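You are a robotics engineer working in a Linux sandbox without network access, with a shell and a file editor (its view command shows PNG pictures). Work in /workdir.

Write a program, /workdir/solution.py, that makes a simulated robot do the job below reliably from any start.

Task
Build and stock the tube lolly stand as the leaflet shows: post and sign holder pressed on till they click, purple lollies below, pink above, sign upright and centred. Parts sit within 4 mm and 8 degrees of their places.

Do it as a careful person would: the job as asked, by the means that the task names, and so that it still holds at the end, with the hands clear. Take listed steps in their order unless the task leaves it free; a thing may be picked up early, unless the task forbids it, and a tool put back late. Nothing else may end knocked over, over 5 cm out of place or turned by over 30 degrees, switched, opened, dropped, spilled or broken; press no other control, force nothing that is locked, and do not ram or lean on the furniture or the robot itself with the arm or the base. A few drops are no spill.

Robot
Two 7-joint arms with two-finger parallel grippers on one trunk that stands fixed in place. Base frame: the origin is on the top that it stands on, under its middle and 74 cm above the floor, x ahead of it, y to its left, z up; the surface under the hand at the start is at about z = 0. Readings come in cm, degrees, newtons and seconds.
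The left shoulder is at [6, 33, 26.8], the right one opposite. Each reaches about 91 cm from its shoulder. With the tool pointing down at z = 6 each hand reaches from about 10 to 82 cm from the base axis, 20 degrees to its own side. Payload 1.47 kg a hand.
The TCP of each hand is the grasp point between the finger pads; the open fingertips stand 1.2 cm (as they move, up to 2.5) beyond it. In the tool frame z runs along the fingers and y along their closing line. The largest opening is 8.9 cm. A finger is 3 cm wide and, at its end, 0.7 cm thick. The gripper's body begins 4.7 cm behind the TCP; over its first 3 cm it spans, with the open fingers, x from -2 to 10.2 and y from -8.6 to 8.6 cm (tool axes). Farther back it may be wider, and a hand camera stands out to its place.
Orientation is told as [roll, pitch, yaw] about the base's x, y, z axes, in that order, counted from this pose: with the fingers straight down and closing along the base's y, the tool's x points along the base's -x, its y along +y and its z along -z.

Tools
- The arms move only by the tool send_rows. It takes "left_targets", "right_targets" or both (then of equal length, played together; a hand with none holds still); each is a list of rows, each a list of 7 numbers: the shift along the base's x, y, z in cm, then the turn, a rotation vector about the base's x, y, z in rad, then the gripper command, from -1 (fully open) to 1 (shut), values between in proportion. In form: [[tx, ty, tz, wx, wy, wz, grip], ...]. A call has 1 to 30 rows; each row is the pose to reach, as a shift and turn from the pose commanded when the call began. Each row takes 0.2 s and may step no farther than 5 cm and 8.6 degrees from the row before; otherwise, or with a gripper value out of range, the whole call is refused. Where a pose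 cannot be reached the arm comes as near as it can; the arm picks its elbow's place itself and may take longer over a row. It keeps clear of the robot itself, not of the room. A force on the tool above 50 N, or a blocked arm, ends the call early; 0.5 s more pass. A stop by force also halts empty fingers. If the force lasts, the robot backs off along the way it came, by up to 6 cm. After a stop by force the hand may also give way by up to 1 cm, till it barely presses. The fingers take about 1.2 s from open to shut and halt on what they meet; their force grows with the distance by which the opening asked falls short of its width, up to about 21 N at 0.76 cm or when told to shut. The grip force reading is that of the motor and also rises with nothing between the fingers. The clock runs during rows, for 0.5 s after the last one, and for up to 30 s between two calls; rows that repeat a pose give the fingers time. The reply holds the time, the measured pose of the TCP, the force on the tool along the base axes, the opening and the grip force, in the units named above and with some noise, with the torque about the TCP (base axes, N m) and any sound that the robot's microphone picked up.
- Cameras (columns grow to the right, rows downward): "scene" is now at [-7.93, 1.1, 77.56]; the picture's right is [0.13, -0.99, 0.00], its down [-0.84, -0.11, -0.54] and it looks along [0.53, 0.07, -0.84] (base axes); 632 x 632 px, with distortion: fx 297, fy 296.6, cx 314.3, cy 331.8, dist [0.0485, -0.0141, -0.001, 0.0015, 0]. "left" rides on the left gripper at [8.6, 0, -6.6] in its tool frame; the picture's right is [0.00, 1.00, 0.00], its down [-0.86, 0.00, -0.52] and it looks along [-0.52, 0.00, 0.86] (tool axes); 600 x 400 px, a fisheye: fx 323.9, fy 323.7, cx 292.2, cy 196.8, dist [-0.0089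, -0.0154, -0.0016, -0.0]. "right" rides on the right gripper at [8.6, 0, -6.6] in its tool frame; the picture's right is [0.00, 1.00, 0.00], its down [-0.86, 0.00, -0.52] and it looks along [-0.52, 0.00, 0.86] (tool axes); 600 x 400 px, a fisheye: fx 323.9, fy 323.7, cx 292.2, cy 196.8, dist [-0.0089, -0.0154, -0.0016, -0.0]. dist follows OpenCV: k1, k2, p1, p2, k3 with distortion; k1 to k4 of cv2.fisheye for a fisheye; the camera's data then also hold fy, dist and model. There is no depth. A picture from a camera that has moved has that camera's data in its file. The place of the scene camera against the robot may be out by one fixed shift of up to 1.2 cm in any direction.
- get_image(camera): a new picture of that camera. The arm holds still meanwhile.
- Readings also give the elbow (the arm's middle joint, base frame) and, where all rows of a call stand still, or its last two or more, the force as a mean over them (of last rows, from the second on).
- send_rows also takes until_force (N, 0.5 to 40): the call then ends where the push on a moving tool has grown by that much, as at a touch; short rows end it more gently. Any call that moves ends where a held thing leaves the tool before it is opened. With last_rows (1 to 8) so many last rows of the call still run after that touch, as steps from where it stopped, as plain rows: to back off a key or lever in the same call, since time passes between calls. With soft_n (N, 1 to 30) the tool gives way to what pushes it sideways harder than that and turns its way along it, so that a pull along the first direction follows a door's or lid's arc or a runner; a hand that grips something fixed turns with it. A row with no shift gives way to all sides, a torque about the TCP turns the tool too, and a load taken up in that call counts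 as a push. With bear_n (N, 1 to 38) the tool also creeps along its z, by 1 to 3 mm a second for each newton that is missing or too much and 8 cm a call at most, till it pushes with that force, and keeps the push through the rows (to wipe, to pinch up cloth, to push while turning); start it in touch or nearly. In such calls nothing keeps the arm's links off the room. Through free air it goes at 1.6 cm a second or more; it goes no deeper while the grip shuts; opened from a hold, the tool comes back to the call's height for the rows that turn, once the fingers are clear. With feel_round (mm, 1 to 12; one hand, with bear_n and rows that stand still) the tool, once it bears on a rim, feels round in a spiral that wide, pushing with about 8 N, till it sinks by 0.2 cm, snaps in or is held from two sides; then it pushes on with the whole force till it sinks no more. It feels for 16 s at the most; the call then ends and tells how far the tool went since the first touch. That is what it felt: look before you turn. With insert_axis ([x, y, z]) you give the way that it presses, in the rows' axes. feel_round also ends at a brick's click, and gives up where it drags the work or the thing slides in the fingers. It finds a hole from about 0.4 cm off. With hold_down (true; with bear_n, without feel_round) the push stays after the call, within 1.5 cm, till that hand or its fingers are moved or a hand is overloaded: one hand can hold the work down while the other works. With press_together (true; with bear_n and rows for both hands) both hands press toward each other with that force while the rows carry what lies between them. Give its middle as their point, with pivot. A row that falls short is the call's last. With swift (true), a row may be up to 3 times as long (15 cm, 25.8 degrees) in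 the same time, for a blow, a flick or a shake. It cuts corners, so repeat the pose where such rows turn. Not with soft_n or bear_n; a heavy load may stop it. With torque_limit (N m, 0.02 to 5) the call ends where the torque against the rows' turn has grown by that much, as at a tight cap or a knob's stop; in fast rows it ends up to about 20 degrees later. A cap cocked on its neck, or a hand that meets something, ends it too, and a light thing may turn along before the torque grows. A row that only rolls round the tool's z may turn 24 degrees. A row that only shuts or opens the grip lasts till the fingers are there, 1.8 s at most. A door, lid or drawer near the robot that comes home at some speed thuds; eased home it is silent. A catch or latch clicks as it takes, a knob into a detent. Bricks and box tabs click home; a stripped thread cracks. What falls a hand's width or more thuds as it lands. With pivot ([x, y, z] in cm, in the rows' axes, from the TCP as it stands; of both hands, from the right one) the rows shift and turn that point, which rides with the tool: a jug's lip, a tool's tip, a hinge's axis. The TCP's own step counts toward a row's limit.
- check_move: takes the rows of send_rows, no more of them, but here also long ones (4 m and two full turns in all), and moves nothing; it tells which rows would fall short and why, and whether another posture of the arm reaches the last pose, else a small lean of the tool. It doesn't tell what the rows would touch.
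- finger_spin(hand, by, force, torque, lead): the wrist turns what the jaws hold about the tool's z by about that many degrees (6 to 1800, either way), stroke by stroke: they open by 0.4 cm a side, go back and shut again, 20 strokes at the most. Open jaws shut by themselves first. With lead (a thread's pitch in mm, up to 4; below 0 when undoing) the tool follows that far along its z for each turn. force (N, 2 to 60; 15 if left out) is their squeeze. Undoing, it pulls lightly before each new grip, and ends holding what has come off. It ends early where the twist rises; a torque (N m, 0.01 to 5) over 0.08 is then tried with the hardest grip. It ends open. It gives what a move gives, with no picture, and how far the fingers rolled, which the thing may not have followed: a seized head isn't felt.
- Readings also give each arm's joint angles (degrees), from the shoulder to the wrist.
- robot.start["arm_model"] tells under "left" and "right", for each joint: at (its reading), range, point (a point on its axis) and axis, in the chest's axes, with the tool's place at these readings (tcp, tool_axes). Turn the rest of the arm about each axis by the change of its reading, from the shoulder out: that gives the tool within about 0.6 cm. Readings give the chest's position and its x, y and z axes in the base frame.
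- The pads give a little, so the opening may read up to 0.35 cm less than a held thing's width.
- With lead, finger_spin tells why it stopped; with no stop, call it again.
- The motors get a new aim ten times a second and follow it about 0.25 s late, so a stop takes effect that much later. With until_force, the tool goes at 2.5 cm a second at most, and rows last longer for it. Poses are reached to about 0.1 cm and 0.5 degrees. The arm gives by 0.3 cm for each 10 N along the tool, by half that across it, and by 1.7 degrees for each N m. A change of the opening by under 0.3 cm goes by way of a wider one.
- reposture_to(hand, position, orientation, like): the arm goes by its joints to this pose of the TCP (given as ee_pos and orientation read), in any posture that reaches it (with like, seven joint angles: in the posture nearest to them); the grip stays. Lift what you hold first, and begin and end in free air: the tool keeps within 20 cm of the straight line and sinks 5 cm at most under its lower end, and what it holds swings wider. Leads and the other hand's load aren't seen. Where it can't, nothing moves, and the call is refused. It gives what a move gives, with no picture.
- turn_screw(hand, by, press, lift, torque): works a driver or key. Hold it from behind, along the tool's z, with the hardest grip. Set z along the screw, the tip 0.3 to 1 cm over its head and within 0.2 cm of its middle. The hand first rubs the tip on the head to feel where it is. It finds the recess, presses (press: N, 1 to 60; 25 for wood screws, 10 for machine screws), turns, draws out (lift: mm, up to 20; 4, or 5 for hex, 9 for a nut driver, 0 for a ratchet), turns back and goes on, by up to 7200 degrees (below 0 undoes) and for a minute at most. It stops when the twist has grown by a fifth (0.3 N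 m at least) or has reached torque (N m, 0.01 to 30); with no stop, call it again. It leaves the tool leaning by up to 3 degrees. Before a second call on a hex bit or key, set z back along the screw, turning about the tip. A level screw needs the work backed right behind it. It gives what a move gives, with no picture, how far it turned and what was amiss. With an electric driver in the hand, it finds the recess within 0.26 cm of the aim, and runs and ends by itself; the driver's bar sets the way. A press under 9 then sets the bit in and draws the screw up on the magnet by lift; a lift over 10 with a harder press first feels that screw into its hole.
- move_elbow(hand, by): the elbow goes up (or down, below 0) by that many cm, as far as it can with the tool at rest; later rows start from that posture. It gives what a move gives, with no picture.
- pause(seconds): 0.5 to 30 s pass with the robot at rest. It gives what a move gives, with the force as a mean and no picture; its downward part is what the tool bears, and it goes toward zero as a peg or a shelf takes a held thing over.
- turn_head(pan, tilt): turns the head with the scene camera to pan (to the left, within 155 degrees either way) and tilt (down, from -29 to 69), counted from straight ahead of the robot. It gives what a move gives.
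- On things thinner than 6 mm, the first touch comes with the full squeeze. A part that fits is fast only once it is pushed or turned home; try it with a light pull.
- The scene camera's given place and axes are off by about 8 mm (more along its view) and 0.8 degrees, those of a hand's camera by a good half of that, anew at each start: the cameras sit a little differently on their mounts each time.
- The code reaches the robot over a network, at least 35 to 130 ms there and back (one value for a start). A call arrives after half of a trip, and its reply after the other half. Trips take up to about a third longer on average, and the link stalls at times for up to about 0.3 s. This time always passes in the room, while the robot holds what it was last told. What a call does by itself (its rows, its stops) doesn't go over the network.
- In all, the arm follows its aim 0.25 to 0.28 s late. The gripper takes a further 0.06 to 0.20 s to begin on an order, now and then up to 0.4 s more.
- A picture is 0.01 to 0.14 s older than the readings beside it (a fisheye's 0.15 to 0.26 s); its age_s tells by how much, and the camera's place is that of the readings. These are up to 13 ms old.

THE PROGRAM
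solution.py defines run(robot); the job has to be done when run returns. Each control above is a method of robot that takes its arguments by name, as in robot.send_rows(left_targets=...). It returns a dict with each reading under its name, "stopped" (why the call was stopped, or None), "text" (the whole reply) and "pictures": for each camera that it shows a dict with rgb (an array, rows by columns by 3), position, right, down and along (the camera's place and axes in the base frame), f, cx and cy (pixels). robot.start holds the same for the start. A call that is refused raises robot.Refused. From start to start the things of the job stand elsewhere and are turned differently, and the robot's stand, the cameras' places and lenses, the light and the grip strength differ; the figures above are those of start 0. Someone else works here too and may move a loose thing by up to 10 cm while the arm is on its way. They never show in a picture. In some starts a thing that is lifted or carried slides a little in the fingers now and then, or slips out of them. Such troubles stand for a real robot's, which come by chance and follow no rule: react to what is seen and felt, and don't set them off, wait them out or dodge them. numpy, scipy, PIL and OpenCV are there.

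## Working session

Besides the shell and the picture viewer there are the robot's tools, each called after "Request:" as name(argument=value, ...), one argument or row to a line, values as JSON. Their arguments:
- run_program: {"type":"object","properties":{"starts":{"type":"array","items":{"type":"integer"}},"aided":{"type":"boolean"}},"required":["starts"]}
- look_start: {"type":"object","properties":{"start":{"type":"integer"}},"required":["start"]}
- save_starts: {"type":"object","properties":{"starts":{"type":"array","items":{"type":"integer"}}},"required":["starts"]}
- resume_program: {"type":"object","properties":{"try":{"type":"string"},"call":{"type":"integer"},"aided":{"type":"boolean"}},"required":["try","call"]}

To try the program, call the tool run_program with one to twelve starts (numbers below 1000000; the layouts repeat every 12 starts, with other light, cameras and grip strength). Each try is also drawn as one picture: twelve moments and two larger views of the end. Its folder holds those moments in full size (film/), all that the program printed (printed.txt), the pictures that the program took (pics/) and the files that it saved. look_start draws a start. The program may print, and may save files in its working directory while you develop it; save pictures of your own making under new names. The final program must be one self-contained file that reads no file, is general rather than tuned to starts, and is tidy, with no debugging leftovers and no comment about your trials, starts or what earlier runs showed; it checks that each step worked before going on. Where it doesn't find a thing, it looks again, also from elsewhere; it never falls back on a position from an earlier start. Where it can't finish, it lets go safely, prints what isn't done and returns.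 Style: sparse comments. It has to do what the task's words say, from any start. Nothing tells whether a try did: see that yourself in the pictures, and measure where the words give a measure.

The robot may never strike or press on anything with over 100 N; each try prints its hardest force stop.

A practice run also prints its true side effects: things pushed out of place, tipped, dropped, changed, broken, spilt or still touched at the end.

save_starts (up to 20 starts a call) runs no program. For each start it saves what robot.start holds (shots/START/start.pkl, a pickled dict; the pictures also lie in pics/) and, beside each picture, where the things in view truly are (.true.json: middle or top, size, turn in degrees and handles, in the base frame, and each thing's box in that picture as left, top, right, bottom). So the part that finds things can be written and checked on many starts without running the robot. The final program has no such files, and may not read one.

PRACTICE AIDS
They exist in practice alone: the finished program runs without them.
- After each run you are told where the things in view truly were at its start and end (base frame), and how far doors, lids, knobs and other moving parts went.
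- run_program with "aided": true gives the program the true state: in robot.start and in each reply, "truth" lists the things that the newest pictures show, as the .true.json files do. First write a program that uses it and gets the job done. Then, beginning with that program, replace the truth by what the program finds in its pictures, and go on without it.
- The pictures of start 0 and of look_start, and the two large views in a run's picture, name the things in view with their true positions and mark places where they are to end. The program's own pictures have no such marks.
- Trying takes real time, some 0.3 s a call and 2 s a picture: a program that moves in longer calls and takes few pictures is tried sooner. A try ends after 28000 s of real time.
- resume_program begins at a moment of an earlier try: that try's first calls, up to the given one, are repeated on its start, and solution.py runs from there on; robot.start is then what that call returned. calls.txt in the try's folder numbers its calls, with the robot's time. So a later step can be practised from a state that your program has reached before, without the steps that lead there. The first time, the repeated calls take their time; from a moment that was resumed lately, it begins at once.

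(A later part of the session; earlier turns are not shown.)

```bash
cd /workdir; cut -c1-200 runs/063_start132/dev.txt | head -40; echo; python3 - <<'E'
import glob,os,re,collections
C=collections.Counter();n=0
for d in sorted(glob.glob('/workdir/runs/0*')):
    p=d+'/printed.txt'
    if not os.path.exists(p): continue
    t=open(p).read();dev=open(d+'/dev.txt').read() if os.path.exists(d+'/dev.txt') else ''
    if 'DROP' in dev or 'built and' not in t: continue
    n+=1
    for k in re.findall(r'the (\w+) slipped',t): C[k]+=1
print(n,C)
E
df -h /workdir | tail -1; sed -n 1,400p src/c_zsearch.py
```

```text
  34 STOCK 15 views; edges [-51.5  66.5  66. ] 
  34       sign  [ 34.61 -12.21  13.17] lean 5 err[-0.54 -4.54  0.16 -0.49  0.53]
  34       missing [] empty 1
  34 PICK sign right [ 34.61 -12.21  13.17] lean 5 cost 1.9 pitch 0
  43   ! pick the sign part is not where it was
  89 STOCK 19 views; edges [-51.5  66.5  66. ] 
  89       sign  [35.2  -7.66 13.28] lean 4 err[ 0.06 -0.05  0.27 -0.51  0.3 ]
  89       missing [] empty 1
  89 PICK sign left [35.2  -7.66 13.28] lean 4 cost 6.0 pitch 15
  99    hover err[ 0.01  0.02  0.02 -0.18  0.56] sup [0.58 0.77 0.67] n 561
 102    picked True w 0.31
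 107    base foot err[ 0.02 -0.03 -0.    0.04  0.  ] sup [0.43 0.32] n316 moved 0.00 0.0
 107    base tier err[ 0.01  0.19 -0.    0.29  0.  ] sup [0.28 0.24] n492 moved 0.12 0.3
 107    hold  err[-0.01  0.01 -0.02 -0.34  1.16] sup [0.   0.79] n309 tip moved [ 0.06 -0.08 -0.04] swing 1.1
 109    push True off [ 0.07 -0.   -0.01] F [-0.9  1.3  4. ]
 113    placed True seat err[-0.18  0.07  0.05  0.04 -1.  ] sup [0.05 0.51] n438
 126    signfit err[ 0.   -0.02  0.09  0.25  0.01] [-0.06 -0.19  4.54] 1.0 [0.81 0.8  0.78 0.78]
 126       slot err[-0.02 -0.09  0.03  0.04 -1.  ]
 156 STOCK 13 views; edges [-51.5  66.5  66. ] 
 156       missing [] empty 0

93 Counter({'purple': 8, 'pink': 8, 'holder': 4, 'tier': 1})
/dev/vda        252G  4.9G   77G   6% /


# ---------------------------------------------------------------- finding things

def silhouette(view, solids, grow=2):
    mask = np.zeros(view.size[::-1], np.uint8)
    for solid in solids:
        uv = view.project(solid.edges(view.pose[:3, 3], 2.5)[0])
        if view.shows(uv, -30).any():
            cv2.fillConvexPoly(mask, cv2.convexHull(np.round(uv).astype(np.int32)), 1)
    return cv2.dilate(mask, np.ones((2 * grow + 1,) * 2, np.uint8))


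@functools.cache
def probes(kind, count=90):
    """Points inside a part's main paint, and points a little outside it."""
    solids = [s for s in SHAPES[kind] if s.paint == SHAPES[kind][0].paint]
    if kind == "sign":
        solids = [box(11, 0.3, 4, 9), box(11, 0.3, 0, 2)]
    span = np.array([s.pose[:3, 3] + k * (np.abs(s.pose[:3, :3]) @ s.half + 2) for s in solids for k in (-1, 1)])
    points = np.random.default_rng(0).uniform(span.min(0), span.max(0), (30000, 3))
    away = distance_to(solids, points)
    inside, around = points[away < 0][:count], points[(away > 0.9) & (away < 1.8)]
    if kind in ("foot", "tier", "tray", "block"):
        inside, around = points[(away < 0) & (points[:, 2] < 1.8)][:count], around[(around[:, 2] > 0) & (around[:, 2] < 1)]
    elif kind in ("sign", "leaflet"):
        around = around[np.abs(solids[0].local(around)[:, np.argmin(solids[0].half)]) < 0.5]
    return inside[np.argsort(inside[:, 2])], around[:count]


def rests(kind, fallen):
    """The ways a part may stand, or lie when it has fallen."""
    def turned(poses, period, step):
        return [upright(0, 0, 0, yaw) @ pose for pose in poses for yaw in range(0, period, step)]

    def lying(height, roll=0, slope=0):
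        return frame((0, 0, height), turn("y", 90 - slope) @ turn("z", roll))

    if kind == "holder":
        return turned([frame((0, 0, 0.3))], 180, 20) + turned(
            [lying(0.8, 90, -2), lying(1.6, 90, -8), lying(0.8, 90, 15), lying(2.6, 90), lying(1.0, 0, 9), lying(2.0)], 360, 12)
    if kind in LOLLIES:
        return turned([lying(z, 0, slope) for z, slope in ((1.1, 0), (1.3, 15), (3.6, -20), (2.9, 0))], 360, 15) if fallen \
            else [frame((0, 0, z)) for z in (0.2, 1.8)]
    if kind == "post":
        return turned([lying(z, 0, slope) for z, slope in ((1.2, 0), (0.8, 10), (3.2, -10), (3, 0), (1, 25), (6, -22))], 360, 8) \
            if fallen else [frame((0, 0, 0.8))]
    if kind == "sign":
        leaning = [frame((0, 0, z), turn("x", lean)) for z, lean in ((0.6, 7), (0.05, 4), (0.2, 90), (2.2, 90), (2.4, 104))]
        leaning += [frame((0, 0, 0.2), turn("x", lean)) @ frame((0, 0, rise), turn("y", roll))
                    for lean in (75, 55, 35, 12) for roll, rise in ((0, 0), (90, 5.5), (-90, 5.5), (180, 9))]
        return turned(leaning, 360, 8) if fallen else turned([frame((0, 0, 0.6))], 180, 6)
    if kind == "tier" and fallen:
        return turned([frame((0, 0, 5.7 * np.sin(np.radians(lean))), turn("y", lean)) for lean in (12, 25, 45)], 360, 20) \
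            + [frame((0, 0, 2.2)), frame((0, 0, 2.4), turn("y", 180))]
    if kind == "leaflet":
        return [upright(0, 0, 0, yaw) for yaw in range(-15, 16, 3)]
    return turned([np.eye(4)], {"tray": 90, "block": 360}.get(kind, 1), 10)


def floor_under(point, solids):
    """Height of what a thing at this point stands on."""
    start = point + 0.5 * UP
    drops = [s.hit(start, -UP[None])[0] for s in solids]
    return max([0.0] + [start[2] - d for d in drops if d > 0])


def refit(views, kind, pose, others, doubt=0.5, reaches=(9, 5, 3, 2)):
    """A part that stands stays on its floor; one that leans or lies may be anyhow."""
    spin = 0 if kind in LOLLIES else 15
    if lean_of(pose) > 1:
        fit = fit_part(views, kind, pose, doubt * np.array([1, 1, 1, 15, 15, spin]), reaches, others)
        fit.pose = shifted(fit.pose, max(0.0, -apply(fit.pose, outline_points(kind))[:, 2].min()) * UP)
        return fit
    height = pose[2, 3] if kind in ("post", "sign") else floor_under(pose[:3, 3], others)
    return fit_part(views, kind, upright(*pose[:2, 3], height, yaw_of(pose)), doubt * np.array([1, 1, 0, 0, 0, spin]), reaches, others)


def fit_seated(views, kind, pose, others):
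    """Fit a part with the play that it has in its seat."""
    play = {"tier": (0.2, 0.2, 0, 0, 0, 3), "sign": (0.2, 0.1, 0.3, 3, 0, 2)} | dict.fromkeys(LOLLIES, (0.1, 0.1, 0.3, 4, 4, 0))
    return fit_part(views, kind, pose, play.get(kind, (0.1, 0.1, 0.3, 0, 0, 2)), (6, 4, 2), others, pose)


def news(fit, views, part, others):
    """A part keeps its known pose unless the fit suits the views clearly better."""
    known = fit_part(views, part.kind, part.pose, np.zeros(6), (2,), others)
    return fit.pose if fit.support > 1.25 * known.support + 0.03 else part.pose


def best_spin(views, kind, pose, others):
    """Fit a part whose turn about its own axis is not known well."""
    def best(start, yaws, reaches):
        return max((refit(views, kind, start @ upright(0, 0, 0, yaw), others, 0.4, reaches) for yaw in yaws), key=lambda f: f.agreeing)

    if kind == "leaflet":
        return refit(views, kind, pose, others, 1.5, (24, 12, 6, 3))
    if kind == "post":
        return best(refit(views, kind, pose, others).pose, range(-80, 81, 20), (4, 2))
    if kind in ("foot", "tier"):
        plate = refit(views, kind + " plate", pose, others).pose
        return best(best(plate, range(-40, 41, 10), (5, 2)).pose, (0, 90), (2,))
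    return refit(views, kind, pose, others)


def best_slide(views, kind, pose, others):
    """Where only one end of a lying part stands out, it may lie farther along, the other way round, or swung about that end."""
    def swung(height, axis, degrees):
        return frame(height * UP, turn(axis, degrees)) @ frame(-height * UP)

    length = outline_points(kind)[:, 2].max()
    for moves in ([frame(slide * UP) @ swung(length / 2, "x", flip) for slide in range(-6, 7) for flip in (0, 180)],
                  *([swung(end, axis, by) for end in (0, length) for by in range(-28, 29, 7)] for axis in "xyx")):
        pose = max((refit(views, kind, pose @ move, others, reaches=(9, 4, 2)) for move in moves), key=lambda f: f.agreeing).pose
    return best_spin(views, kind, pose, others)


def best_in_plane(views, pose, others):
    """Where only a patch of a fallen sign stands out, the sign may lie elsewhere in that plane, or on another edge."""
    def lowest(at):
        return apply(at, outline_points("sign"))[:, 2].min()

    starts = []
    for roll in (0, 90, 180, 270):
        rolled = pose @ frame(4.5 * UP, turn("y", roll)) @ frame(-4.5 * UP)
        along = unit(np.cross(UP, rolled[:3, 1])) if abs(rolled[2, 1]) < 0.9 else rolled[:3, 0]
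        starts += [shifted(rolled, (lowest(pose) - lowest(rolled)) * UP + slide * along) for slide in np.arange(-6, 6.1, 1.5)]
    return max((refit(views, "sign", start, others, reaches=(16, 8, 4, 2)) for start in starts), key=lambda f: f.agreeing)


def wrapper_seen(views, pose):
    """How well the views show a lolly's printed wrapper where the pose puts it."""
    points = apply(pose, [(x, 0.5 * y, z) for z in np.arange(0.8, 4.3, 0.4) for x in (-0.4, 0.4) for y in (-1, 0, 1)])
    return np.mean([sample(v.colour("wrapper"), v.project(points)).mean() for v in views])


class Search:
    """Finds parts by the share of the views that see their paint in each half-centimetre cell."""

    CELL = 0.5

    def __init__(self, views, low, high, floor=0.0):
        self.views, self.floor, self.corner = views, floor, np.r_[low, floor + 0.25]
        self.size = (*np.ceil((np.asarray(high) - low) / self.CELL).astype(int), 32)

    def maps(self):
        """The pixel of each cell in each view."""
        cells = np.indices(self.size, np.float32).reshape(3, self.size[0], -1).transpose(1, 2, 0)
        cells = cells * np.float32(self.CELL) + self.corner.astype(np.float32)
        backs = [inverse(view.pose).astype(np.float32) for view in self.views]
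        return [np.round(v.pixels(cells @ b[:3, :3].T + b[:3, 3])).astype(np.int16) for v, b in zip(self.views, backs)]

    def share(self, paint, known):
        """Pixels that known things of that paint account for have no vote."""
        total = np.zeros((*self.maps[0].shape[:2], 2), np.float32)
        for view, uv in zip(self.views, self.maps):
            spare = 1 - silhouette(view, [s for s in known if s.paint in (paint, "paper", None if paint == "cream" else paint)])
            beside_fingers = ramp(view.tint()[..., 2], -1.6, -1.2) * (paint not in ("paper", "cream"))
            vote = view.colour(paint) * np.maximum(view.open_pixels(), beside_fingers) * spare
            ballots = np.dstack([vote, np.maximum(vote, view.open_pixels() * np.maximum(spare, 0.15))])
            total += cv2.remap(ballots.astype(np.float32), uv, None, cv2.INTER_NEAREST)
        return (total[..., 0] / (total[..., 1] + 0.7)).reshape(self.size)

    def guesses(self, kind, share, poses, most):
        """Each pose, slid over the table, is scored by its paint inside less its paint around."""
        inside, around = probes(kind)
        anchor = inside[np.linalg.norm(inside - inside.mean(0) - 0.3 * UP, axis=1).argmin()]
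        seeds_at = [np.argwhere(share[:, :, level] > 0.2) for level in range(self.size[2])]
        found = []
        for pose in (shifted(p, self.floor * UP) for p in poses):
            origin = apply(pose, anchor)
            seeds = seeds_at[int(np.clip(round((origin[2] - self.corner[2]) / self.CELL), 0, self.size[2] - 1))]
            score = np.zeros(len(seeds))
            for points, sign in ((inside, 1), (around, -1)):
                cells = np.round((apply(pose, points) - (*origin[:2], self.corner[2])) / self.CELL).astype(int)
                cells = cells[(cells[:, 2] >= 0) & (cells[:, 2] < self.size[2])]
                i, j = (np.clip(seeds[:, None, k] + cells[:, k], 0, self.size[k] - 1) for k in (0, 1))
                score += sign * share[i, j, cells[:, 2]].sum(1) / max(len(cells), 1)
            for k in np.argsort(-score)[:3 if len(poses) > 20 else 100]:
                if score[k] > 0.1:
                    found.append((score[k], shifted(pose, (*(seeds[k] * self.CELL + self.corner[:2] - origin[:2]), 0))))
        found = sorted(found, key=lambda f: -f[0])[:600]
        if kind in LOLLIES and len(poses) > 20:
            found = sorted(((s + wrapper_seen(self.views_of(kind, p), p) - 0.2, p) for s, p in found[:100] if self.views_of(kind, p)),
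                           key=lambda f: -f[0])
        chosen = []
        for score, pose in found:
            if score > 0.6 * found[0][0] and len(chosen) < most and all(differ(kind, pose, other, 1.2, 20) for _, other in chosen):
                chosen.append((score, pose))
        return chosen

    def views_of(self, kind, pose):
        facing = pose[:3, 1] if kind == "sign" else None
        return self.views if kind == "leaflet" else views_of(self.views, apply(pose, middle_of(kind)), 5, facing)

    def find(self, kind, known):
        """The fit that best accounts for paint that the known things leave over, or None."""
        share, fits = self.share(SHAPES[kind][0].paint, known), []
        for fallen in (False, True) if kind in ("tier", "post", "sign", *LOLLIES) else (False,):
            for score, pose in self.guesses(kind, share, rests(kind, fallen), 8 if fallen or kind == "holder" else 3):
                views = self.views_of(kind, pose)
                if len(views) > 1:
                    fit = best_spin(views, kind, pose, known)
                    if fallen and kind == "post" and all(f.support < 0.42 for f in (fit, *fits)):
                        fit = slid if (slid := best_slide(views, kind, pose, known)).support > 0.38 else fit
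                    if fallen and kind == "sign" and all(f.support < 0.55 for f in (fit, *fits)):
                        fit = best_in_plane(views, fit.pose, known)
                    fit.merit = fit.agreeing / (fit.count + 60) + 0.5 * score
                    vacant = distance_to(known, apply(fit.pose, [middle_of(kind)]))[0] > -0.3
                    if kind in FIXTURES or vacant and sorted(fit.each)[-2] > 0.1:
                        fits.append(fit)
            if any(f.support > 0.45 for f in fits):
                break
        return max((f for f in fits if f.support > (0.1 if kind in FIXTURES else 0.25)), key=lambda f: f.merit, default=None)


def differ(kind, a, b, distance, degrees):
    """Whether two poses of a part are apart by more than that, its symmetry aside."""
    turned = a[:3, :3].T @ b[:3, :3]
    spin = 0 if kind in LOLLIES else abs(wrap(yaw_of(turned), 180))
    return np.linalg.norm(apply(a, middle_of(kind)) - apply(b, middle_of(kind))) > distance or max(lean_of(turned), spin) > degrees


def calibrate(views, parts, reaches, others=()):
    """Fit the cameras' mounts together with the places of parts that stand flat."""
    cameras = list(dict.fromkeys(v.camera for v in views))
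    mounts = [c.mount for c in cameras]
    pairs = [(v, i) for i, part in enumerate(parts) for c in cameras
             for v in views_of([v for v in views if v.camera is c], part.pose[:3, 3], 9)]

    def unpack(x):
        return ({c: m @ twist(x[6 * i:6 * i + 6]) for i, (c, m) in enumerate(zip(cameras, mounts))},
                [p.pose @ upright(a, b, 0, yaw) for p, (a, b, yaw) in zip(parts, x[6 * len(cameras):].reshape(-1, 3))])

    def scene(x):
        mount, poses = unpack(x)
        return [(v, v.told @ mount[v.camera], parts[i].kind, poses[i]) for v, i in pairs]

    def adopt(x):
        for camera, mount in unpack(x)[0].items():
            camera.mount = mount

    fit = Fit(scene, [0.4, 0.4, 0.4, 0.6, 0.6, 0.6] * len(cameras) + [1, 1, 5] * len(parts), reaches, others, adopt)
    adopt(fit.x)
    for part, pose in zip(parts, unpack(fit.x)[1]):
        part.pose = pose
    return fit
```

```bash
cd /workdir && cp keep/v3.py solution.py && diff -rq src keep/src_v3
```

```text
(no output)
```

Request:
run_program(
  starts=[161,162,163,164,165,166,167,168,169,170,171,172],
)

```text
start 161: the program ran to its end; ended at 774 s after 401 calls; force stops 0; side effects: none; picture: runs/064_start161/film.png
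truly, at the start (base frame, cm): weighted stand foot middle [37.4, 5.3, 1.9], turned -82.0 degrees; upper tier middle [25.0, 24.3, 1.2], turned -92.0 degrees; stand sign middle [21.2, -15.0, 5.1], turned -91.0 degrees; purple tube lolly middle [46.1, 28.6, 4.0], turned 133.0 degrees; purple tube lolly middle [8.7, 19.2, 4.0], turned -125.0 degrees; purple tube lolly middle [42.2, 22.3, 4.0], turned -62.0 degrees; purple tube lolly middle [34.3, 21.3, 4.0], turned 108.0 degrees; pink tube lolly middle [40.1, -9.1, 4.0], turned -176.0 degrees; pink tube lolly middle [34.5, -7.7, 4.0], turned 3.0 degrees; pink tube lolly middle [23.3, -3.9, 4.0], turned 44.0 degrees; pink tube lolly middle [25.3, -35.9, 4.0], turned -159.0 degrees; stand post middle [17.8, 10.2, 8.2], turned -77.0 degrees; sign holder middle [10.4, -5.2, 3.9], turned -163.0 degrees; grape lolly tray middle [33.0, 39.0, 1.1], turned -90.0 degrees; leaflet middle [59.7, 9.2, 13.3], turned -91.0 degrees; sign rest middle [21.2, -15.0, 1.0], turned -91.0 degrees
truly, at the end (base frame, cm): weighted stand foot middle [37.4, 5.3, 1.9], turned -82.0 degrees; upper tier middle [37.4, 5.3, 13.8], turned -79.0 degrees; stand sign middle [37.6, 5.4, 25.8], turned -82.0 degrees; purple tube lolly middle [44.0, 6.2, 5.8], turned 37.0 degrees; purple tube lolly middle [38.4, -1.3, 5.8], turned -87.0 degrees; purple tube lolly middle [30.9, 4.4, 5.8], turned -158.0 degrees; purple tube lolly middle [36.6, 11.9, 5.8], turned 86.0 degrees; pink tube lolly middle [40.8, 3.1, 17.0], turned -167.0 degrees; pink tube lolly middle [34.0, 7.6, 17.0], turned 119.0 degrees; pink tube lolly middle [35.2, 2.0, 17.0], turned -5.0 degrees; pink tube lolly middle [39.7, 8.8, 17.0], turned -103.0 degrees; stand post middle [37.4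, 5.3, 9.4], turned -82.0 degrees; sign holder middle [37.5, 5.3, 19.0], turned 97.0 degrees; grape lolly tray middle [33.0, 39.0, 1.1], turned -90.0 degrees; strawberry lolly tray middle [33.0, -25.0, 1.1], turned -90.0 degrees; leaflet middle [59.7, 9.2, 13.3], turned -91.0 degrees
The stand is built and stocked.

start 162: the program ran to its end; ended at 885 s after 479 calls; force stops 0; side effects: none; picture: runs/064_start162/film.png
truly, at the start (base frame, cm): weighted stand foot middle [35.7, 1.4, 1.9], turned 94.0 degrees; upper tier middle [35.9, 19.0, 1.2], turned -86.0 degrees; stand sign middle [19.9, -8.0, 5.1], turned -85.0 degrees; purple tube lolly middle [25.0, 27.0, 4.0], turned 69.0 degrees; purple tube lolly middle [13.2, 25.9, 4.0], turned -121.0 degrees; purple tube lolly middle [45.0, 31.3, 4.0], turned 2.0 degrees; purple tube lolly middle [20.5, 42.7, 4.0], turned 96.0 degrees; pink tube lolly middle [22.9, -19.1, 4.0], turned -123.0 degrees; pink tube lolly middle [44.1, -14.5, 4.0], turned -27.0 degrees; pink tube lolly middle [49.3, -31.6, 4.0], turned 40.0 degrees; pink tube lolly middle [10.8, -2.9, 4.0], turned -123.0 degrees; stand post middle [18.9, 9.7, 8.2], turned -71.0 degrees; sign holder middle [23.2, 17.9, 3.9], turned -82.0 degrees; grape lolly tray middle [33.0, 39.0, 1.1], turned -90.0 degrees; leaflet middle [58.5, 3.2, 13.3], turned -92.0 degrees; sign rest middle [19.9, -8.0, 1.0], turned -85.0 degrees
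truly, at the end (base frame, cm): weighted stand foot middle [35.7, 1.4, 1.9], turned 94.0 degrees; upper tier middle [35.7, 1.5, 13.8], turned -86.0 degrees; stand sign middle [35.7, 1.5, 25.8], turned -86.0 degrees; purple tube lolly middle [29.2, 1.0, 5.8], turned 9.0 degrees; purple tube lolly middle [36.1, -5.2, 5.8], turned 123.0 degrees; purple tube lolly middle [35.3, 8.0, 5.8], turned -38.0 degrees; purple tube lolly middle [42.3, 1.9, 5.8], turned 9.0 degrees; pink tube lolly middle [38.5, 4.6, 17.0], turned -74.0 degrees; pink tube lolly middle [32.6, 4.2, 17.0], turned 70.0 degrees; pink tube lolly middle [38.9, -1.2, 17.0], turned 13.0 degrees; pink tube lolly middle [33.1, -1.6, 17.0], turned -74.0 degrees; stand post middle [35.7, 1.4, 9.4], turned -86.0 degrees; sign holder middle [35.7, 1.4, 19.0], turned -87.0 degrees; grape lolly tray middle [33.0, 39.0, 1.1], turned -90.0 degrees; strawberry lolly tray middle [33.0, -25.0, 1.1], turned -90.0 degrees
Setback: the tier slipped out of the fingers.
The stand is built and stocked.

start 163: the program ran to its end; ended at 1286 s after 604 calls; force stops 0; side effects: none; picture: runs/064_start163/film.png
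truly, at the start (base frame, cm): weighted stand foot middle [39.5, 4.4, 1.9], turned -3.0 degrees; upper tier middle [38.0, 22.4, 1.2], turned 177.0 degrees; stand sign middle [13.3, 2.7, 5.1], turned -98.0 degrees; purple tube lolly middle [39.2, 38.0, 4.4], turned 35.0 degrees; purple tube lolly middle [51.6, 37.8, 4.0], turned 59.0 degrees; purple tube lolly middle [9.9, 25.6, 4.0], turned -162.0 degrees; purple tube lolly middle [32.0, 54.0, 4.0], turned -80.0 degrees; pink tube lolly middle [20.8, -11.9, 4.0], turned 109.0 degrees; pink tube lolly middle [27.2, 1.0, 4.0], turned 80.0 degrees; pink tube lolly middle [14.9, -13.5, 4.0], turned -56.0 degrees; pink tube lolly middle [27.4, -12.5, 4.0], turned -94.0 degrees; stand post middle [16.8, 20.1, 8.2], turned -60.0 degrees; sign holder middle [24.3, 8.5, 1.7], turned -58.0 degrees; grape lolly tray middle [35.8, 39.4, 1.1], turned -91.0 degrees; leaflet middle [61.0, 4.2, 13.3], turned -90.0 degrees; strawberry lolly tray middle [33.0, -25.0, 1.1], turned -90.0 degrees
truly, at the end (base frame, cm): weighted stand foot middle [39.5, 4.4, 1.9], turned -3.0 degrees; upper tier middle [39.4, 4.4, 13.8], turned 177.0 degrees; stand sign middle [39.4, 4.5, 25.8], turned -3.0 degrees; purple tube lolly middle [32.9, 4.8, 5.8], turned 62.0 degrees; purple tube lolly middle [39.2, -2.2, 5.8], turned -34.0 degrees; purple tube lolly middle [46.1, 4.1, 5.8], turned 128.0 degrees; purple tube lolly middle [39.8, 11.0, 5.8], turned -143.0 degrees; pink tube lolly middle [36.4, 1.6, 17.0], turned -27.0 degrees; pink tube lolly middle [36.7, 7.4, 17.0], turned 146.0 degrees; pink tube lolly middle [42.5, 7.1, 17.0], turned 76.0 degrees; pink tube lolly middle [42.1, 1.3, 17.0], turned -157.0 degrees; stand post middle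 [39.5, 4.4, 9.4], turned -3.0 degrees; sign holder middle [39.5, 4.4, 19.0], turned -3.0 degrees; grape lolly tray middle [35.8, 39.4, 1.1], turned -91.0 degrees; strawberry lolly tray middle [33.0, -25.0, 1.1], turned -90.0 degrees
Setback: the purple slipped out of the fingers.
Setback: the purple slipped out of the fingers.
The stand is built and stocked.

start 164: the program ran to its end; ended at 827 s after 420 calls; force stops 0; side effects: none; picture: runs/064_start164/film.png
truly, at the start (base frame, cm): weighted stand foot middle [39.3, -5.7, 1.9], turned -86.0 degrees; upper tier middle [13.4, 19.2, 1.2], turned -12.0 degrees; stand sign middle [11.6, -14.1, 5.1], turned -86.0 degrees; purple tube lolly middle [42.3, 7.1, 4.0], turned 139.0 degrees; purple tube lolly middle [51.9, 38.3, 4.0], turned 41.0 degrees; purple tube lolly middle [44.1, 14.4, 4.0], turned 100.0 degrees; purple tube lolly middle [37.1, 7.5, 4.0], turned -16.0 degrees; pink tube lolly middle [24.9, -11.7, 4.0], turned -74.0 degrees; pink tube lolly middle [32.8, -22.7, 4.0], turned -56.0 degrees; pink tube lolly middle [37.1, -51.0, 4.0], turned -114.0 degrees; pink tube lolly middle [21.8, -38.3, 4.0], turned -151.0 degrees; stand post middle [20.1, 6.1, 8.2], turned -129.0 degrees; sign holder middle [22.5, -17.7, 3.9], turned -73.0 degrees; strawberry lolly tray middle [33.0, -35.0, 1.1], turned -90.0 degrees; leaflet middle [61.4, -8.1, 13.3], turned -91.0 degrees; parts block middle [17.9, 3.3, 1.3], turned -129.0 degrees
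truly, at the end (base frame, cm): weighted stand foot middle [39.3, -5.7, 1.9], turned -86.0 degrees; upper tier middle [39.3, -5.7, 13.8], turned 93.0 degrees; stand sign middle [39.3, -5.6, 25.8], turned -86.0 degrees; purple tube lolly middle [39.7, -12.2, 5.8], turned 128.0 degrees; purple tube lolly middle [32.6, -6.1, 5.8], turned -61.0 degrees; purple tube lolly middle [38.9, 0.9, 5.8], turned 86.0 degrees; purple tube lolly middle [45.9, -5.3, 5.8], turned -27.0 degrees; pink tube lolly middle [42.1, -2.6, 17.0], turned -116.0 degrees; pink tube lolly middle [36.6, -8.7, 17.0], turned -36.0 degrees; pink tube lolly middle [42.4, -8.4, 17.0], turned -127.0 degrees; pink tube lolly middle [36.2, -2.9, 17.0], turned 17.0 degrees; stand post middle [39.3, -5.7, 9.4], turned -86.0 degrees; sign holder middle [39.3, -5.7, 19.0], turned -86.0 degrees; strawberry lolly tray middle [33.0, -35.0, 1.1], turned -90.0 degrees; grape lolly tray middle [33.0, 29.0, 1.1], turned -90.0 degrees; leaflet middle [61.4, -8.1, 13.3], turned -91.0 degrees
The stand is built and stocked.

start 165: the program ran to its end; ended at 905 s after 464 calls; force stops 0; side effects: none; picture: runs/064_start165/film.png
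truly, at the start (base frame, cm): weighted stand foot middle [33.6, 3.1, 1.9], turned -90.0 degrees; upper tier middle [15.6, 17.6, 1.2], turned -59.0 degrees; stand sign middle [16.0, -13.9, 5.1], turned -76.0 degrees; purple tube lolly middle [28.3, 44.9, 4.0], turned 146.0 degrees; purple tube lolly middle [16.4, 36.4, 4.0], turned -135.0 degrees; purple tube lolly middle [27.0, 22.1, 4.0], turned -43.0 degrees; pink tube lolly middle [20.1, -4.1, 4.0], turned -31.0 degrees; pink tube lolly middle [24.1, -17.3, 4.0], turned 42.0 degrees; pink tube lolly middle [29.2, -33.9, 4.4], turned 150.0 degrees; stand post middle [13.0, 4.2, 8.2], turned -90.0 degrees; sign holder middle [29.4, -15.8, 3.9], turned 163.0 degrees; leaflet middle [55.6, -1.6, 13.3], turned -89.0 degrees; grape lolly tray middle [28.0, 34.0, 1.1], turned -90.0 degrees; sign rest middle [16.0, -13.9, 1.0], turned -76.0 degrees; parts block middle [13.0, 0.7, 1.3], turned -90.0 degrees; strawberry lolly tray middle [34.5, -34.0, 1.1], turned -120.0 degrees
truly, at the end (base frame, cm): weighted stand foot middle [33.6, 3.0, 1.9], turned -90.0 degrees; upper tier middle [33.6, 3.0, 13.8], turned -90.0 degrees; stand sign middle [33.6, 3.1, 25.8], turned -90.0 degrees; purple tube lolly middle [33.7, 9.7, 5.8], turned 26.0 degrees; purple tube lolly middle [40.3, 3.0, 5.8], turned 134.0 degrees; purple tube lolly middle [33.6, -3.5, 5.8], turned 71.0 degrees; purple tube lolly middle [27.1, 3.0, 5.8], turned -71.0 degrees; pink tube lolly middle [36.5, 0.1, 17.0], turned 44.0 degrees; pink tube lolly middle [30.7, 5.9, 17.0], turned 163.0 degrees; pink tube lolly middle [36.5, 6.0, 17.0], turned 6.0 degrees; pink tube lolly middle [30.7, 0.1, 17.0], turned -177.0 degrees; stand post middle [33.6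, 3.0, 9.4], turned -90.0 degrees; sign holder middle [33.6, 3.1, 19.0], turned -90.0 degrees; strawberry lolly tray middle [34.5, -34.0, 1.1], turned -120.0 degrees; grape lolly tray middle [28.0, 34.0, 1.1], turned -90.0 degrees
Setback: the purple slipped out of the fingers.
The stand is built and stocked.

start 166: the program ran to its end; ended at 812 s after 414 calls; force stops 0; side effects: none; picture: runs/064_start166/film.png
truly, at the start (base frame, cm): weighted stand foot middle [40.5, 1.0, 1.9], turned 0.0 degrees; upper tier middle [36.4, 20.7, 1.2], turned -93.0 degrees; stand sign middle [21.9, -12.3, 5.1], turned -84.0 degrees; purple tube lolly middle [20.3, 27.3, 4.0], turned 2.0 degrees; purple tube lolly middle [25.9, 23.5, 4.0], turned -78.0 degrees; purple tube lolly middle [45.8, 37.4, 4.0], turned 176.0 degrees; purple tube lolly middle [22.8, 49.9, 4.0], turned 73.0 degrees; pink tube lolly middle [31.1, -17.6, 4.0], turned 175.0 degrees; pink tube lolly middle [44.0, -13.2, 4.0], turned 102.0 degrees; pink tube lolly middle [27.7, -6.3, 4.0], turned -20.0 degrees; pink tube lolly middle [44.5, -31.1, 4.0], turned -41.0 degrees; stand post middle [22.6, 9.7, 8.2], turned -109.0 degrees; sign holder middle [13.7, 18.4, 3.9], turned -149.0 degrees; grape lolly tray middle [33.0, 39.0, 1.1], turned -90.0 degrees; leaflet middle [61.4, 5.7, 13.3], turned -90.0 degrees; parts block middle [21.5, 6.4, 1.3], turned -109.0 degrees
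truly, at the end (base frame, cm): weighted stand foot middle [40.5, 1.0, 1.9], turned 0.0 degrees; upper tier middle [40.5, 1.0, 13.8], turned -179.0 degrees; stand sign middle [40.5, 1.0, 25.8], turned 0.0 degrees; purple tube lolly middle [40.6, -5.5, 5.8], turned -28.0 degrees; purple tube lolly middle [47.1, 1.0, 5.8], turned -123.0 degrees; purple tube lolly middle [34.0, 1.0, 5.8], turned 131.0 degrees; purple tube lolly middle [40.5, 7.6, 5.8], turned -2.0 degrees; pink tube lolly middle [43.4, 4.0, 17.0], turned -155.0 degrees; pink tube lolly middle [43.4, -1.8, 17.0], turned -107.0 degrees; pink tube lolly middle [37.6, 3.8, 17.0], turned 99.0 degrees; pink tube lolly middle [37.7, -1.9, 17.0], turned 19.0 degrees; stand post middle [40.5, 1.0, 9.4], turned 0.0 degrees; sign holder middle [40.5, 1.0, 19.0], turned 180.0 degrees; grape lolly tray middle [33.0, 39.0, 1.1], turned -90.0 degrees; strawberry lolly tray middle [33.9, -25.5, 1.1], turned -86.0 degrees
The stand is built and stocked.

start 167: the program ran to its end; ended at 834 s after 454 calls; force stops 0; side effects: none; picture: runs/064_start167/film.png
truly, at the start (base frame, cm): weighted stand foot middle [35.3, 7.7, 1.9], turned -81.0 degrees; upper tier middle [14.6, 21.5, 1.2], turned 3.0 degrees; stand sign middle [23.2, -9.7, 5.1], turned -93.0 degrees; purple tube lolly middle [21.5, 40.1, 4.0], turned -33.0 degrees; purple tube lolly middle [34.6, 49.5, 4.0], turned -44.0 degrees; purple tube lolly middle [44.2, 20.9, 4.0], turned -128.0 degrees; purple tube lolly middle [33.1, 27.9, 4.0], turned -94.0 degrees; pink tube lolly middle [41.4, -16.4, 4.0], turned 129.0 degrees; pink tube lolly middle [41.4, -31.5, 4.4], turned -46.0 degrees; pink tube lolly middle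 [14.6, -19.5, 4.0], turned -55.0 degrees; pink tube lolly middle [29.7, -10.7, 4.0], turned 81.0 degrees; stand post middle [16.2, 9.1, 8.2], turned -84.0 degrees; sign holder middle [13.2, -10.4, 3.9], turned 172.0 degrees; leaflet middle [59.7, -1.0, 13.3], turned -94.0 degrees; grape lolly tray middle [33.0, 39.0, 1.1], turned -90.0 degrees; sign rest middle [23.2, -9.7, 1.0], turned -93.0 degrees
truly, at the end (base frame, cm): weighted stand foot middle [35.3, 7.7, 1.9], turned -81.0 degrees; upper tier middle [35.4, 7.7, 13.8], turned -82.0 degrees; stand sign middle [35.3, 7.7, 25.8], turned -81.0 degrees; purple tube lolly middle [36.4, 1.2, 5.8], turned -99.0 degrees; purple tube lolly middle [28.9, 6.6, 5.8], turned 175.0 degrees; purple tube lolly middle [41.9, 8.7, 5.8], turned -120.0 degrees; purple tube lolly middle [34.3, 14.3, 5.8], turned -130.0 degrees; pink tube lolly middle [32.9, 4.5, 17.0], turned 138.0 degrees; pink tube lolly middle [32.0, 10.2, 17.0], turned -65.0 degrees; pink tube lolly middle [37.9, 11.0, 17.0], turned 164.0 degrees; pink tube lolly middle [38.7, 5.3, 17.0], turned 58.0 degrees; stand post middle [35.3, 7.7, 9.4], turned -82.0 degrees; sign holder middle [35.3, 7.7, 19.0], turned 99.0 degrees; strawberry lolly tray middle [36.4, -27.9, 1.1], turned -98.0 degrees; grape lolly tray middle [33.0, 39.0, 1.1], turned -90.0 degrees
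The stand is built and stocked.

start 168: the program ran to its end; ended at 745 s after 404 calls; force stops 0; side effects: none; picture: runs/064_start168/film.png
truly, at the start (base frame, cm): weighted stand foot middle [36.8, -4.1, 1.9], turned 82.0 degrees; upper tier middle [35.0, 17.2, 1.2], turned 46.0 degrees; stand sign middle [20.5, -8.8, 5.1], turned -68.0 degrees; purple tube lolly middle [30.7, 51.3, 4.0], turned -66.0 degrees; purple tube lolly middle [48.6, 39.6, 4.0], turned -71.0 degrees; purple tube lolly middle [22.3, 19.3, 4.0], turned 115.0 degrees; purple tube lolly middle [46.8, 28.1, 4.0], turned 18.0 degrees; pink tube lolly middle [14.6, -18.0, 4.0], turned 124.0 degrees; pink tube lolly middle [31.0, -16.5, 4.0], turned 3.0 degrees; pink tube lolly middle [20.2, -16.9, 4.0], turned 93.0 degrees; pink tube lolly middle [37.7, -36.1, 4.0], turned -101.0 degrees; stand post middle [19.4, 11.4, 8.2], turned -108.0 degrees; sign holder middle [3.4, 17.2, 3.9], turned -92.0 degrees; grape lolly tray middle [33.0, 39.0, 1.1], turned -90.0 degrees; leaflet middle [59.6, 10.8, 13.3], turned -90.0 degrees; sign rest middle [20.5, -8.8, 1.0], turned -68.0 degrees
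truly, at the end (base frame, cm): weighted stand foot middle [36.8, -4.2, 1.9], turned 82.0 degrees; upper tier middle [36.8, -4.2, 13.8], turned -98.0 degrees; stand sign middle [36.8, -4.1, 25.8], turned -98.0 degrees; purple tube lolly middle [30.3, -3.3, 5.8], turned -149.0 degrees; purple tube lolly middle [37.8, 2.3, 5.8], turned -124.0 degrees; purple tube lolly middle [35.9, -10.7, 5.8], turned 121.0 degrees; purple tube lolly middle [43.3, -5.1, 5.8], turned 25.0 degrees; pink tube lolly middle [34.4, -0.9, 17.0], turned 72.0 degrees; pink tube lolly middle [40.1, -1.7, 17.0], turned 85.0 degrees; pink tube lolly middle [39.4, -7.4, 17.0], turned 175.0 degrees; pink tube lolly middle [33.6, -6.6, 17.0], turned -79.0 degrees; stand post middle [36.8, -4.2, 9.4], turned -98.0 degrees; sign holder middle [36.8, -4.2, 19.0], turned -98.0 degrees; grape lolly tray middle [33.0, 39.0, 1.1], turned -90.0 degrees; strawberry lolly tray middle [33.0, -25.0, 1.1], turned -90.0 degrees; leaflet middle [59.6, 10.8, 13.3], turned -90.0 degrees
The stand is built and stocked.

start 169: the program ran to its end; ended at 898 s after 442 calls; force stops 0; side effects: none; picture: runs/064_start169/film.png
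truly, at the start (base frame, cm): weighted stand foot middle [35.8, 6.4, 1.9], turned -90.0 degrees; upper tier middle [34.1, 23.3, 1.2], turned -98.0 degrees; stand sign middle [29.3, -8.8, 5.1], turned -123.0 degrees; purple tube lolly middle [19.4, 18.9, 4.0], turned 9.0 degrees; purple tube lolly middle [38.9, 50.4, 4.0], turned 110.0 degrees; purple tube lolly middle [13.8, 43.5, 4.0], turned 22.0 degrees; purple tube lolly middle [6.8, 12.1, 4.0], turned 19.0 degrees; pink tube lolly middle [48.2, -19.1, 4.0], turned -57.0 degrees; pink tube lolly middle [35.5, -33.9, 4.4], turned 132.0 degrees; pink tube lolly middle [29.3, -22.8, 4.4], turned -167.0 degrees; pink tube lolly middle [26.5, -16.5, 4.0], turned -11.0 degrees; stand post middle [20.3, 10.2, 8.2], turned -83.0 degrees; sign holder middle [23.6, -4.0, 0.8], turned 176.0 degrees; sign rest middle [29.3, -8.8, 1.0], turned -123.0 degrees; leaflet middle [57.8, 14.1, 13.3], turned -91.0 degrees; strawberry lolly tray middle [33.6, -29.0, 1.1], turned -102.0 degrees
truly, at the end (base frame, cm): weighted stand foot middle [35.8, 6.5, 1.9], turned -90.0 degrees; upper tier middle [35.8, 6.4, 13.8], turned 89.0 degrees; stand sign middle [35.8, 6.5, 25.8], turned -90.0 degrees; purple tube lolly middle [35.7, -0.1, 5.8], turned -7.0 degrees; purple tube lolly middle [35.8, 13.0, 5.8], turned 19.0 degrees; purple tube lolly middle [42.4, 6.4, 5.8], turned -98.0 degrees; purple tube lolly middle [29.2, 6.5, 5.8], turned 18.0 degrees; pink tube lolly middle [38.6, 3.5, 17.0], turned -103.0 degrees; pink tube lolly middle [32.9, 3.6, 17.0], turned 164.0 degrees; pink tube lolly middle [32.9, 9.4, 17.0], turned 12.0 degrees; pink tube lolly middle [38.7, 9.3, 17.0], turned 109.0 degrees; stand post middle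 [35.8, 6.5, 9.4], turned -90.0 degrees; sign holder middle [35.8, 6.4, 19.0], turned -91.0 degrees; strawberry lolly tray middle [33.6, -29.0, 1.1], turned -102.0 degrees; leaflet middle [57.8, 14.1, 13.3], turned -91.0 degrees; grape lolly tray middle [33.0, 39.0, 1.1], turned -90.0 degrees
The stand is built and stocked.

start 170: the program ran to its end; ended at 1052 s after 496 calls; force stops 0; side effects: none; picture: runs/064_start170/film.png
truly, at the start (base frame, cm): weighted stand foot middle [35.1, 10.8, 1.9], turned -93.0 degrees; upper tier middle [24.6, 28.4, 1.2], turned -79.0 degrees; stand sign middle [22.2, -6.0, 5.1], turned -91.0 degrees; purple tube lolly middle [39.0, 24.0, 4.0], turned -86.0 degrees; purple tube lolly middle [12.8, 24.4, 4.0], turned -122.0 degrees; purple tube lolly middle [52.7, 31.3, 4.0], turned 41.0 degrees; purple tube lolly middle [44.7, 54.0, 4.0], turned 117.0 degrees; pink tube lolly middle [14.5, 0.4, 4.0], turned -29.0 degrees; pink tube lolly middle [15.6, -13.9, 4.0], turned 21.0 degrees; pink tube lolly middle [39.2, -9.5, 4.0], turned -131.0 degrees; pink tube lolly middle [23.5, -16.8, 4.0], turned -7.0 degrees; stand post middle [18.5, 15.8, 8.2], turned -94.0 degrees; sign holder middle [31.0, -3.1, 3.9], turned 98.0 degrees; leaflet middle [56.4, 4.4, 13.3], turned -90.0 degrees; grape lolly tray middle [33.0, 44.0, 1.1], turned -90.0 degrees; strawberry lolly tray middle [36.6, -17.4, 1.1], turned -104.0 degrees
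truly, at the end (base frame, cm): weighted stand foot middle [35.1, 10.8, 1.9], turned -93.0 degrees; upper tier middle [35.1, 10.8, 13.8], turned 88.0 degrees; stand sign middle [35.2, 10.8, 25.8], turned -93.0 degrees; purple tube lolly middle [35.4, 17.4, 5.8], turned -89.0 degrees; purple tube lolly middle [41.7, 10.4, 5.8], turned 160.0 degrees; purple tube lolly middle [34.8, 4.2, 5.8], turned -52.0 degrees; purple tube lolly middle [28.5, 11.2, 5.8], turned 39.0 degrees; pink tube lolly middle [37.9, 7.8, 17.0], turned -76.0 degrees; pink tube lolly middle [32.3, 13.8, 17.0], turned -7.0 degrees; pink tube lolly middle [32.1, 8.0, 17.0], turned -132.0 degrees; pink tube lolly middle [38.2, 13.7, 17.0], turned 98.0 degrees; stand post middle [35.1, 10.8, 9.4], turned -93.0 degrees; sign holder middle [35.1, 10.8, 19.0], turned 87.0 degrees; grape lolly tray middle [33.0, 44.0, 1.1], turned -90.0 degrees; strawberry lolly tray middle [36.6, -17.4, 1.1], turned -104.0 degrees
Setback: the pink part does not show in its place.
The stand is built and stocked.

start 171: the program ran to its end; ended at 966 s after 483 calls; force stops 0; side effects: none; picture: runs/064_start171/film.png
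truly, at the start (base frame, cm): weighted stand foot middle [36.8, 5.2, 1.9], turned -97.0 degrees; upper tier middle [17.5, 23.2, 1.2], turned 96.0 degrees; stand sign middle [16.3, -14.7, 5.1], turned -63.0 degrees; purple tube lolly middle [54.4, 40.1, 4.0], turned -158.0 degrees; purple tube lolly middle [15.2, 13.3, 4.0], turned 74.0 degrees; purple tube lolly middle [31.8, 32.2, 4.4], turned -62.0 degrees; purple tube lolly middle [33.9, 19.6, 4.0], turned 64.0 degrees; pink tube lolly middle [50.0, -23.4, 4.0], turned 96.0 degrees; pink tube lolly middle [45.5, -28.9, 4.0], turned -65.0 degrees; pink tube lolly middle [37.4, -10.2, 4.0], turned 164.0 degrees; pink tube lolly middle [33.7, -16.1, 4.0], turned -132.0 degrees; stand post middle [21.8, 6.5, 8.2], turned -91.0 degrees; sign holder middle [14.3, -4.8, 3.9], turned 36.0 degrees; leaflet middle [59.2, 3.5, 13.3], turned -94.0 degrees; grape lolly tray middle [37.3, 30.8, 1.1], turned -89.0 degrees; parts block middle [21.8, 3.0, 1.3], turned -91.0 degrees
truly, at the end (base frame, cm): weighted stand foot middle [36.8, 5.2, 1.9], turned -97.0 degrees; upper tier middle [36.8, 5.2, 13.8], turned 83.0 degrees; stand sign middle [36.8, 5.2, 25.8], turned -96.0 degrees; purple tube lolly middle [37.7, 11.7, 5.8], turned 136.0 degrees; purple tube lolly middle [30.3, 6.0, 5.8], turned 22.0 degrees; purple tube lolly middle [43.4, 4.4, 5.8], turned -99.0 degrees; purple tube lolly middle [36.0, -1.4, 5.8], turned 86.0 degrees; pink tube lolly middle [34.3, 8.5, 17.0], turned 150.0 degrees; pink tube lolly middle [39.4, 1.9, 17.0], turned -133.0 degrees; pink tube lolly middle [40.1, 7.7, 17.0], turned -146.0 degrees; pink tube lolly middle [33.6, 2.7, 17.0], turned -150.0 degrees; stand post middle [36.8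, 5.2, 9.4], turned -97.0 degrees; sign holder middle [36.8, 5.2, 19.0], turned 83.0 degrees; grape lolly tray middle [37.3, 30.8, 1.1], turned -89.0 degrees; strawberry lolly tray middle [33.0, -30.0, 1.1], turned -90.0 degrees
Setback: the purple slipped out of the fingers.
The stand is built and stocked.

start 172: the program ran to its end; ended at 940 s after 499 calls; force stops 0; side effects: none; picture: runs/064_start172/film.png
truly, at the start (base frame, cm): weighted stand foot middle [34.1, 5.9, 1.9], turned -92.0 degrees; upper tier middle [17.0, 18.2, 1.2], turned 78.0 degrees; stand sign middle [24.7, -12.5, 5.1], turned -104.0 degrees; purple tube lolly middle [30.1, 20.1, 4.0], turned -30.0 degrees; purple tube lolly middle [42.7, 18.6, 4.0], turned 75.0 degrees; purple tube lolly middle [22.9, 31.2, 4.0], turned 60.0 degrees; purple tube lolly middle [46.5, 34.2, 4.4], turned 64.0 degrees; pink tube lolly middle [37.9, -9.8, 4.0], turned 22.0 degrees; pink tube lolly middle [17.8, -15.4, 4.0], turned -168.0 degrees; pink tube lolly middle [6.3, -22.3, 4.0], turned -104.0 degrees; pink tube lolly middle [39.5, -16.0, 4.0], turned -118.0 degrees; stand post middle [17.0, 4.8, 8.2], turned -99.0 degrees; sign holder middle [47.1, -14.0, 3.9], turned -41.0 degrees; leaflet middle [61.6, -7.7, 13.3], turned -90.0 degrees; grape lolly tray middle [41.8, 32.3, 1.1], turned -84.0 degrees; sign rest middle [24.7, -12.5, 1.0], turned -104.0 degrees
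truly, at the end (base frame, cm): weighted stand foot middle [34.1, 5.9, 1.9], turned -92.0 degrees; upper tier middle [34.1, 6.0, 13.8], turned 89.0 degrees; stand sign middle [34.2, 6.0, 25.8], turned -91.0 degrees; purple tube lolly middle [34.2, 12.6, 5.8], turned -32.0 degrees; purple tube lolly middle [33.9, -0.7, 5.8], turned 43.0 degrees; purple tube lolly middle [40.7, 5.7, 5.8], turned 29.0 degrees; purple tube lolly middle [27.5, 6.1, 5.8], turned 17.0 degrees; pink tube lolly middle [36.9, 3.0, 17.0], turned 122.0 degrees; pink tube lolly middle [31.3, 8.9, 17.0], turned 175.0 degrees; pink tube lolly middle [37.1, 8.9, 17.0], turned 180.0 degrees; pink tube lolly middle [31.2, 3.2, 17.0], turned 166.0 degrees; stand post middle [34.1, 5.9, 9.4], turned -92.0 degrees; sign holder middle [34.1, 6.0, 19.0], turned -92.0 degrees; grape lolly tray middle [41.8, 32.3, 1.1], turned -84.0 degrees; strawberry lolly tray middle [33.0, -30.0, 1.1], turned -90.0 degrees
The stand is built and stocked.
```

```bash
cd /workdir; cat dev/finals.py; ls runs/064_start161 runs/064_start161/film; cat runs/064_start161/printed.txt | cut -c1-200
```

```text
import pickle,glob,os,sys,numpy as np
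for d in sorted(glob.glob('/workdir/runs/0*')):
    if int(os.path.basename(d)[:3])<int(sys.argv[1]) or not os.path.exists(d+'/log.pkl'): continue
    log=pickle.load(open(d+'/log.pkl','rb'));T={}
    for n,k,r in log[-45:]:
        if n=='get_image':
            for t in r.get('truth') or []: T[t['name']]=t
    if 'stand sign' in T and T['stand sign']['centre'][2]>20:
        s=T['stand sign'];a=np.radians(s['yaw']);R=np.array([[np.cos(a),np.sin(a)],[-np.sin(a),np.cos(a)]]);f=np.array(T['weighted stand foot']['centre'][:2])
        print(os.path.basename(d),*['%s %s t%d'%(n[-6:],np.round(R@(np.array(T[n]['centre'][:2])-f),2),T[n]['tilt']) for n in ('stand sign','sign holder','upper tier') if n in T],s['centre'][2])
runs/064_start161:
calls.txt
film
film.png
pics
printed.txt
solution.py

runs/064_start161/film:
00_0s.png
01_31s.png
02_66s.png
03_115s.png
04_160s.png
05_203s.png
06_256s.png
07_319s.png
08_401s.png
09_530s.png
10_654s.png
11_774s.png
The stand is built and stocked.
```

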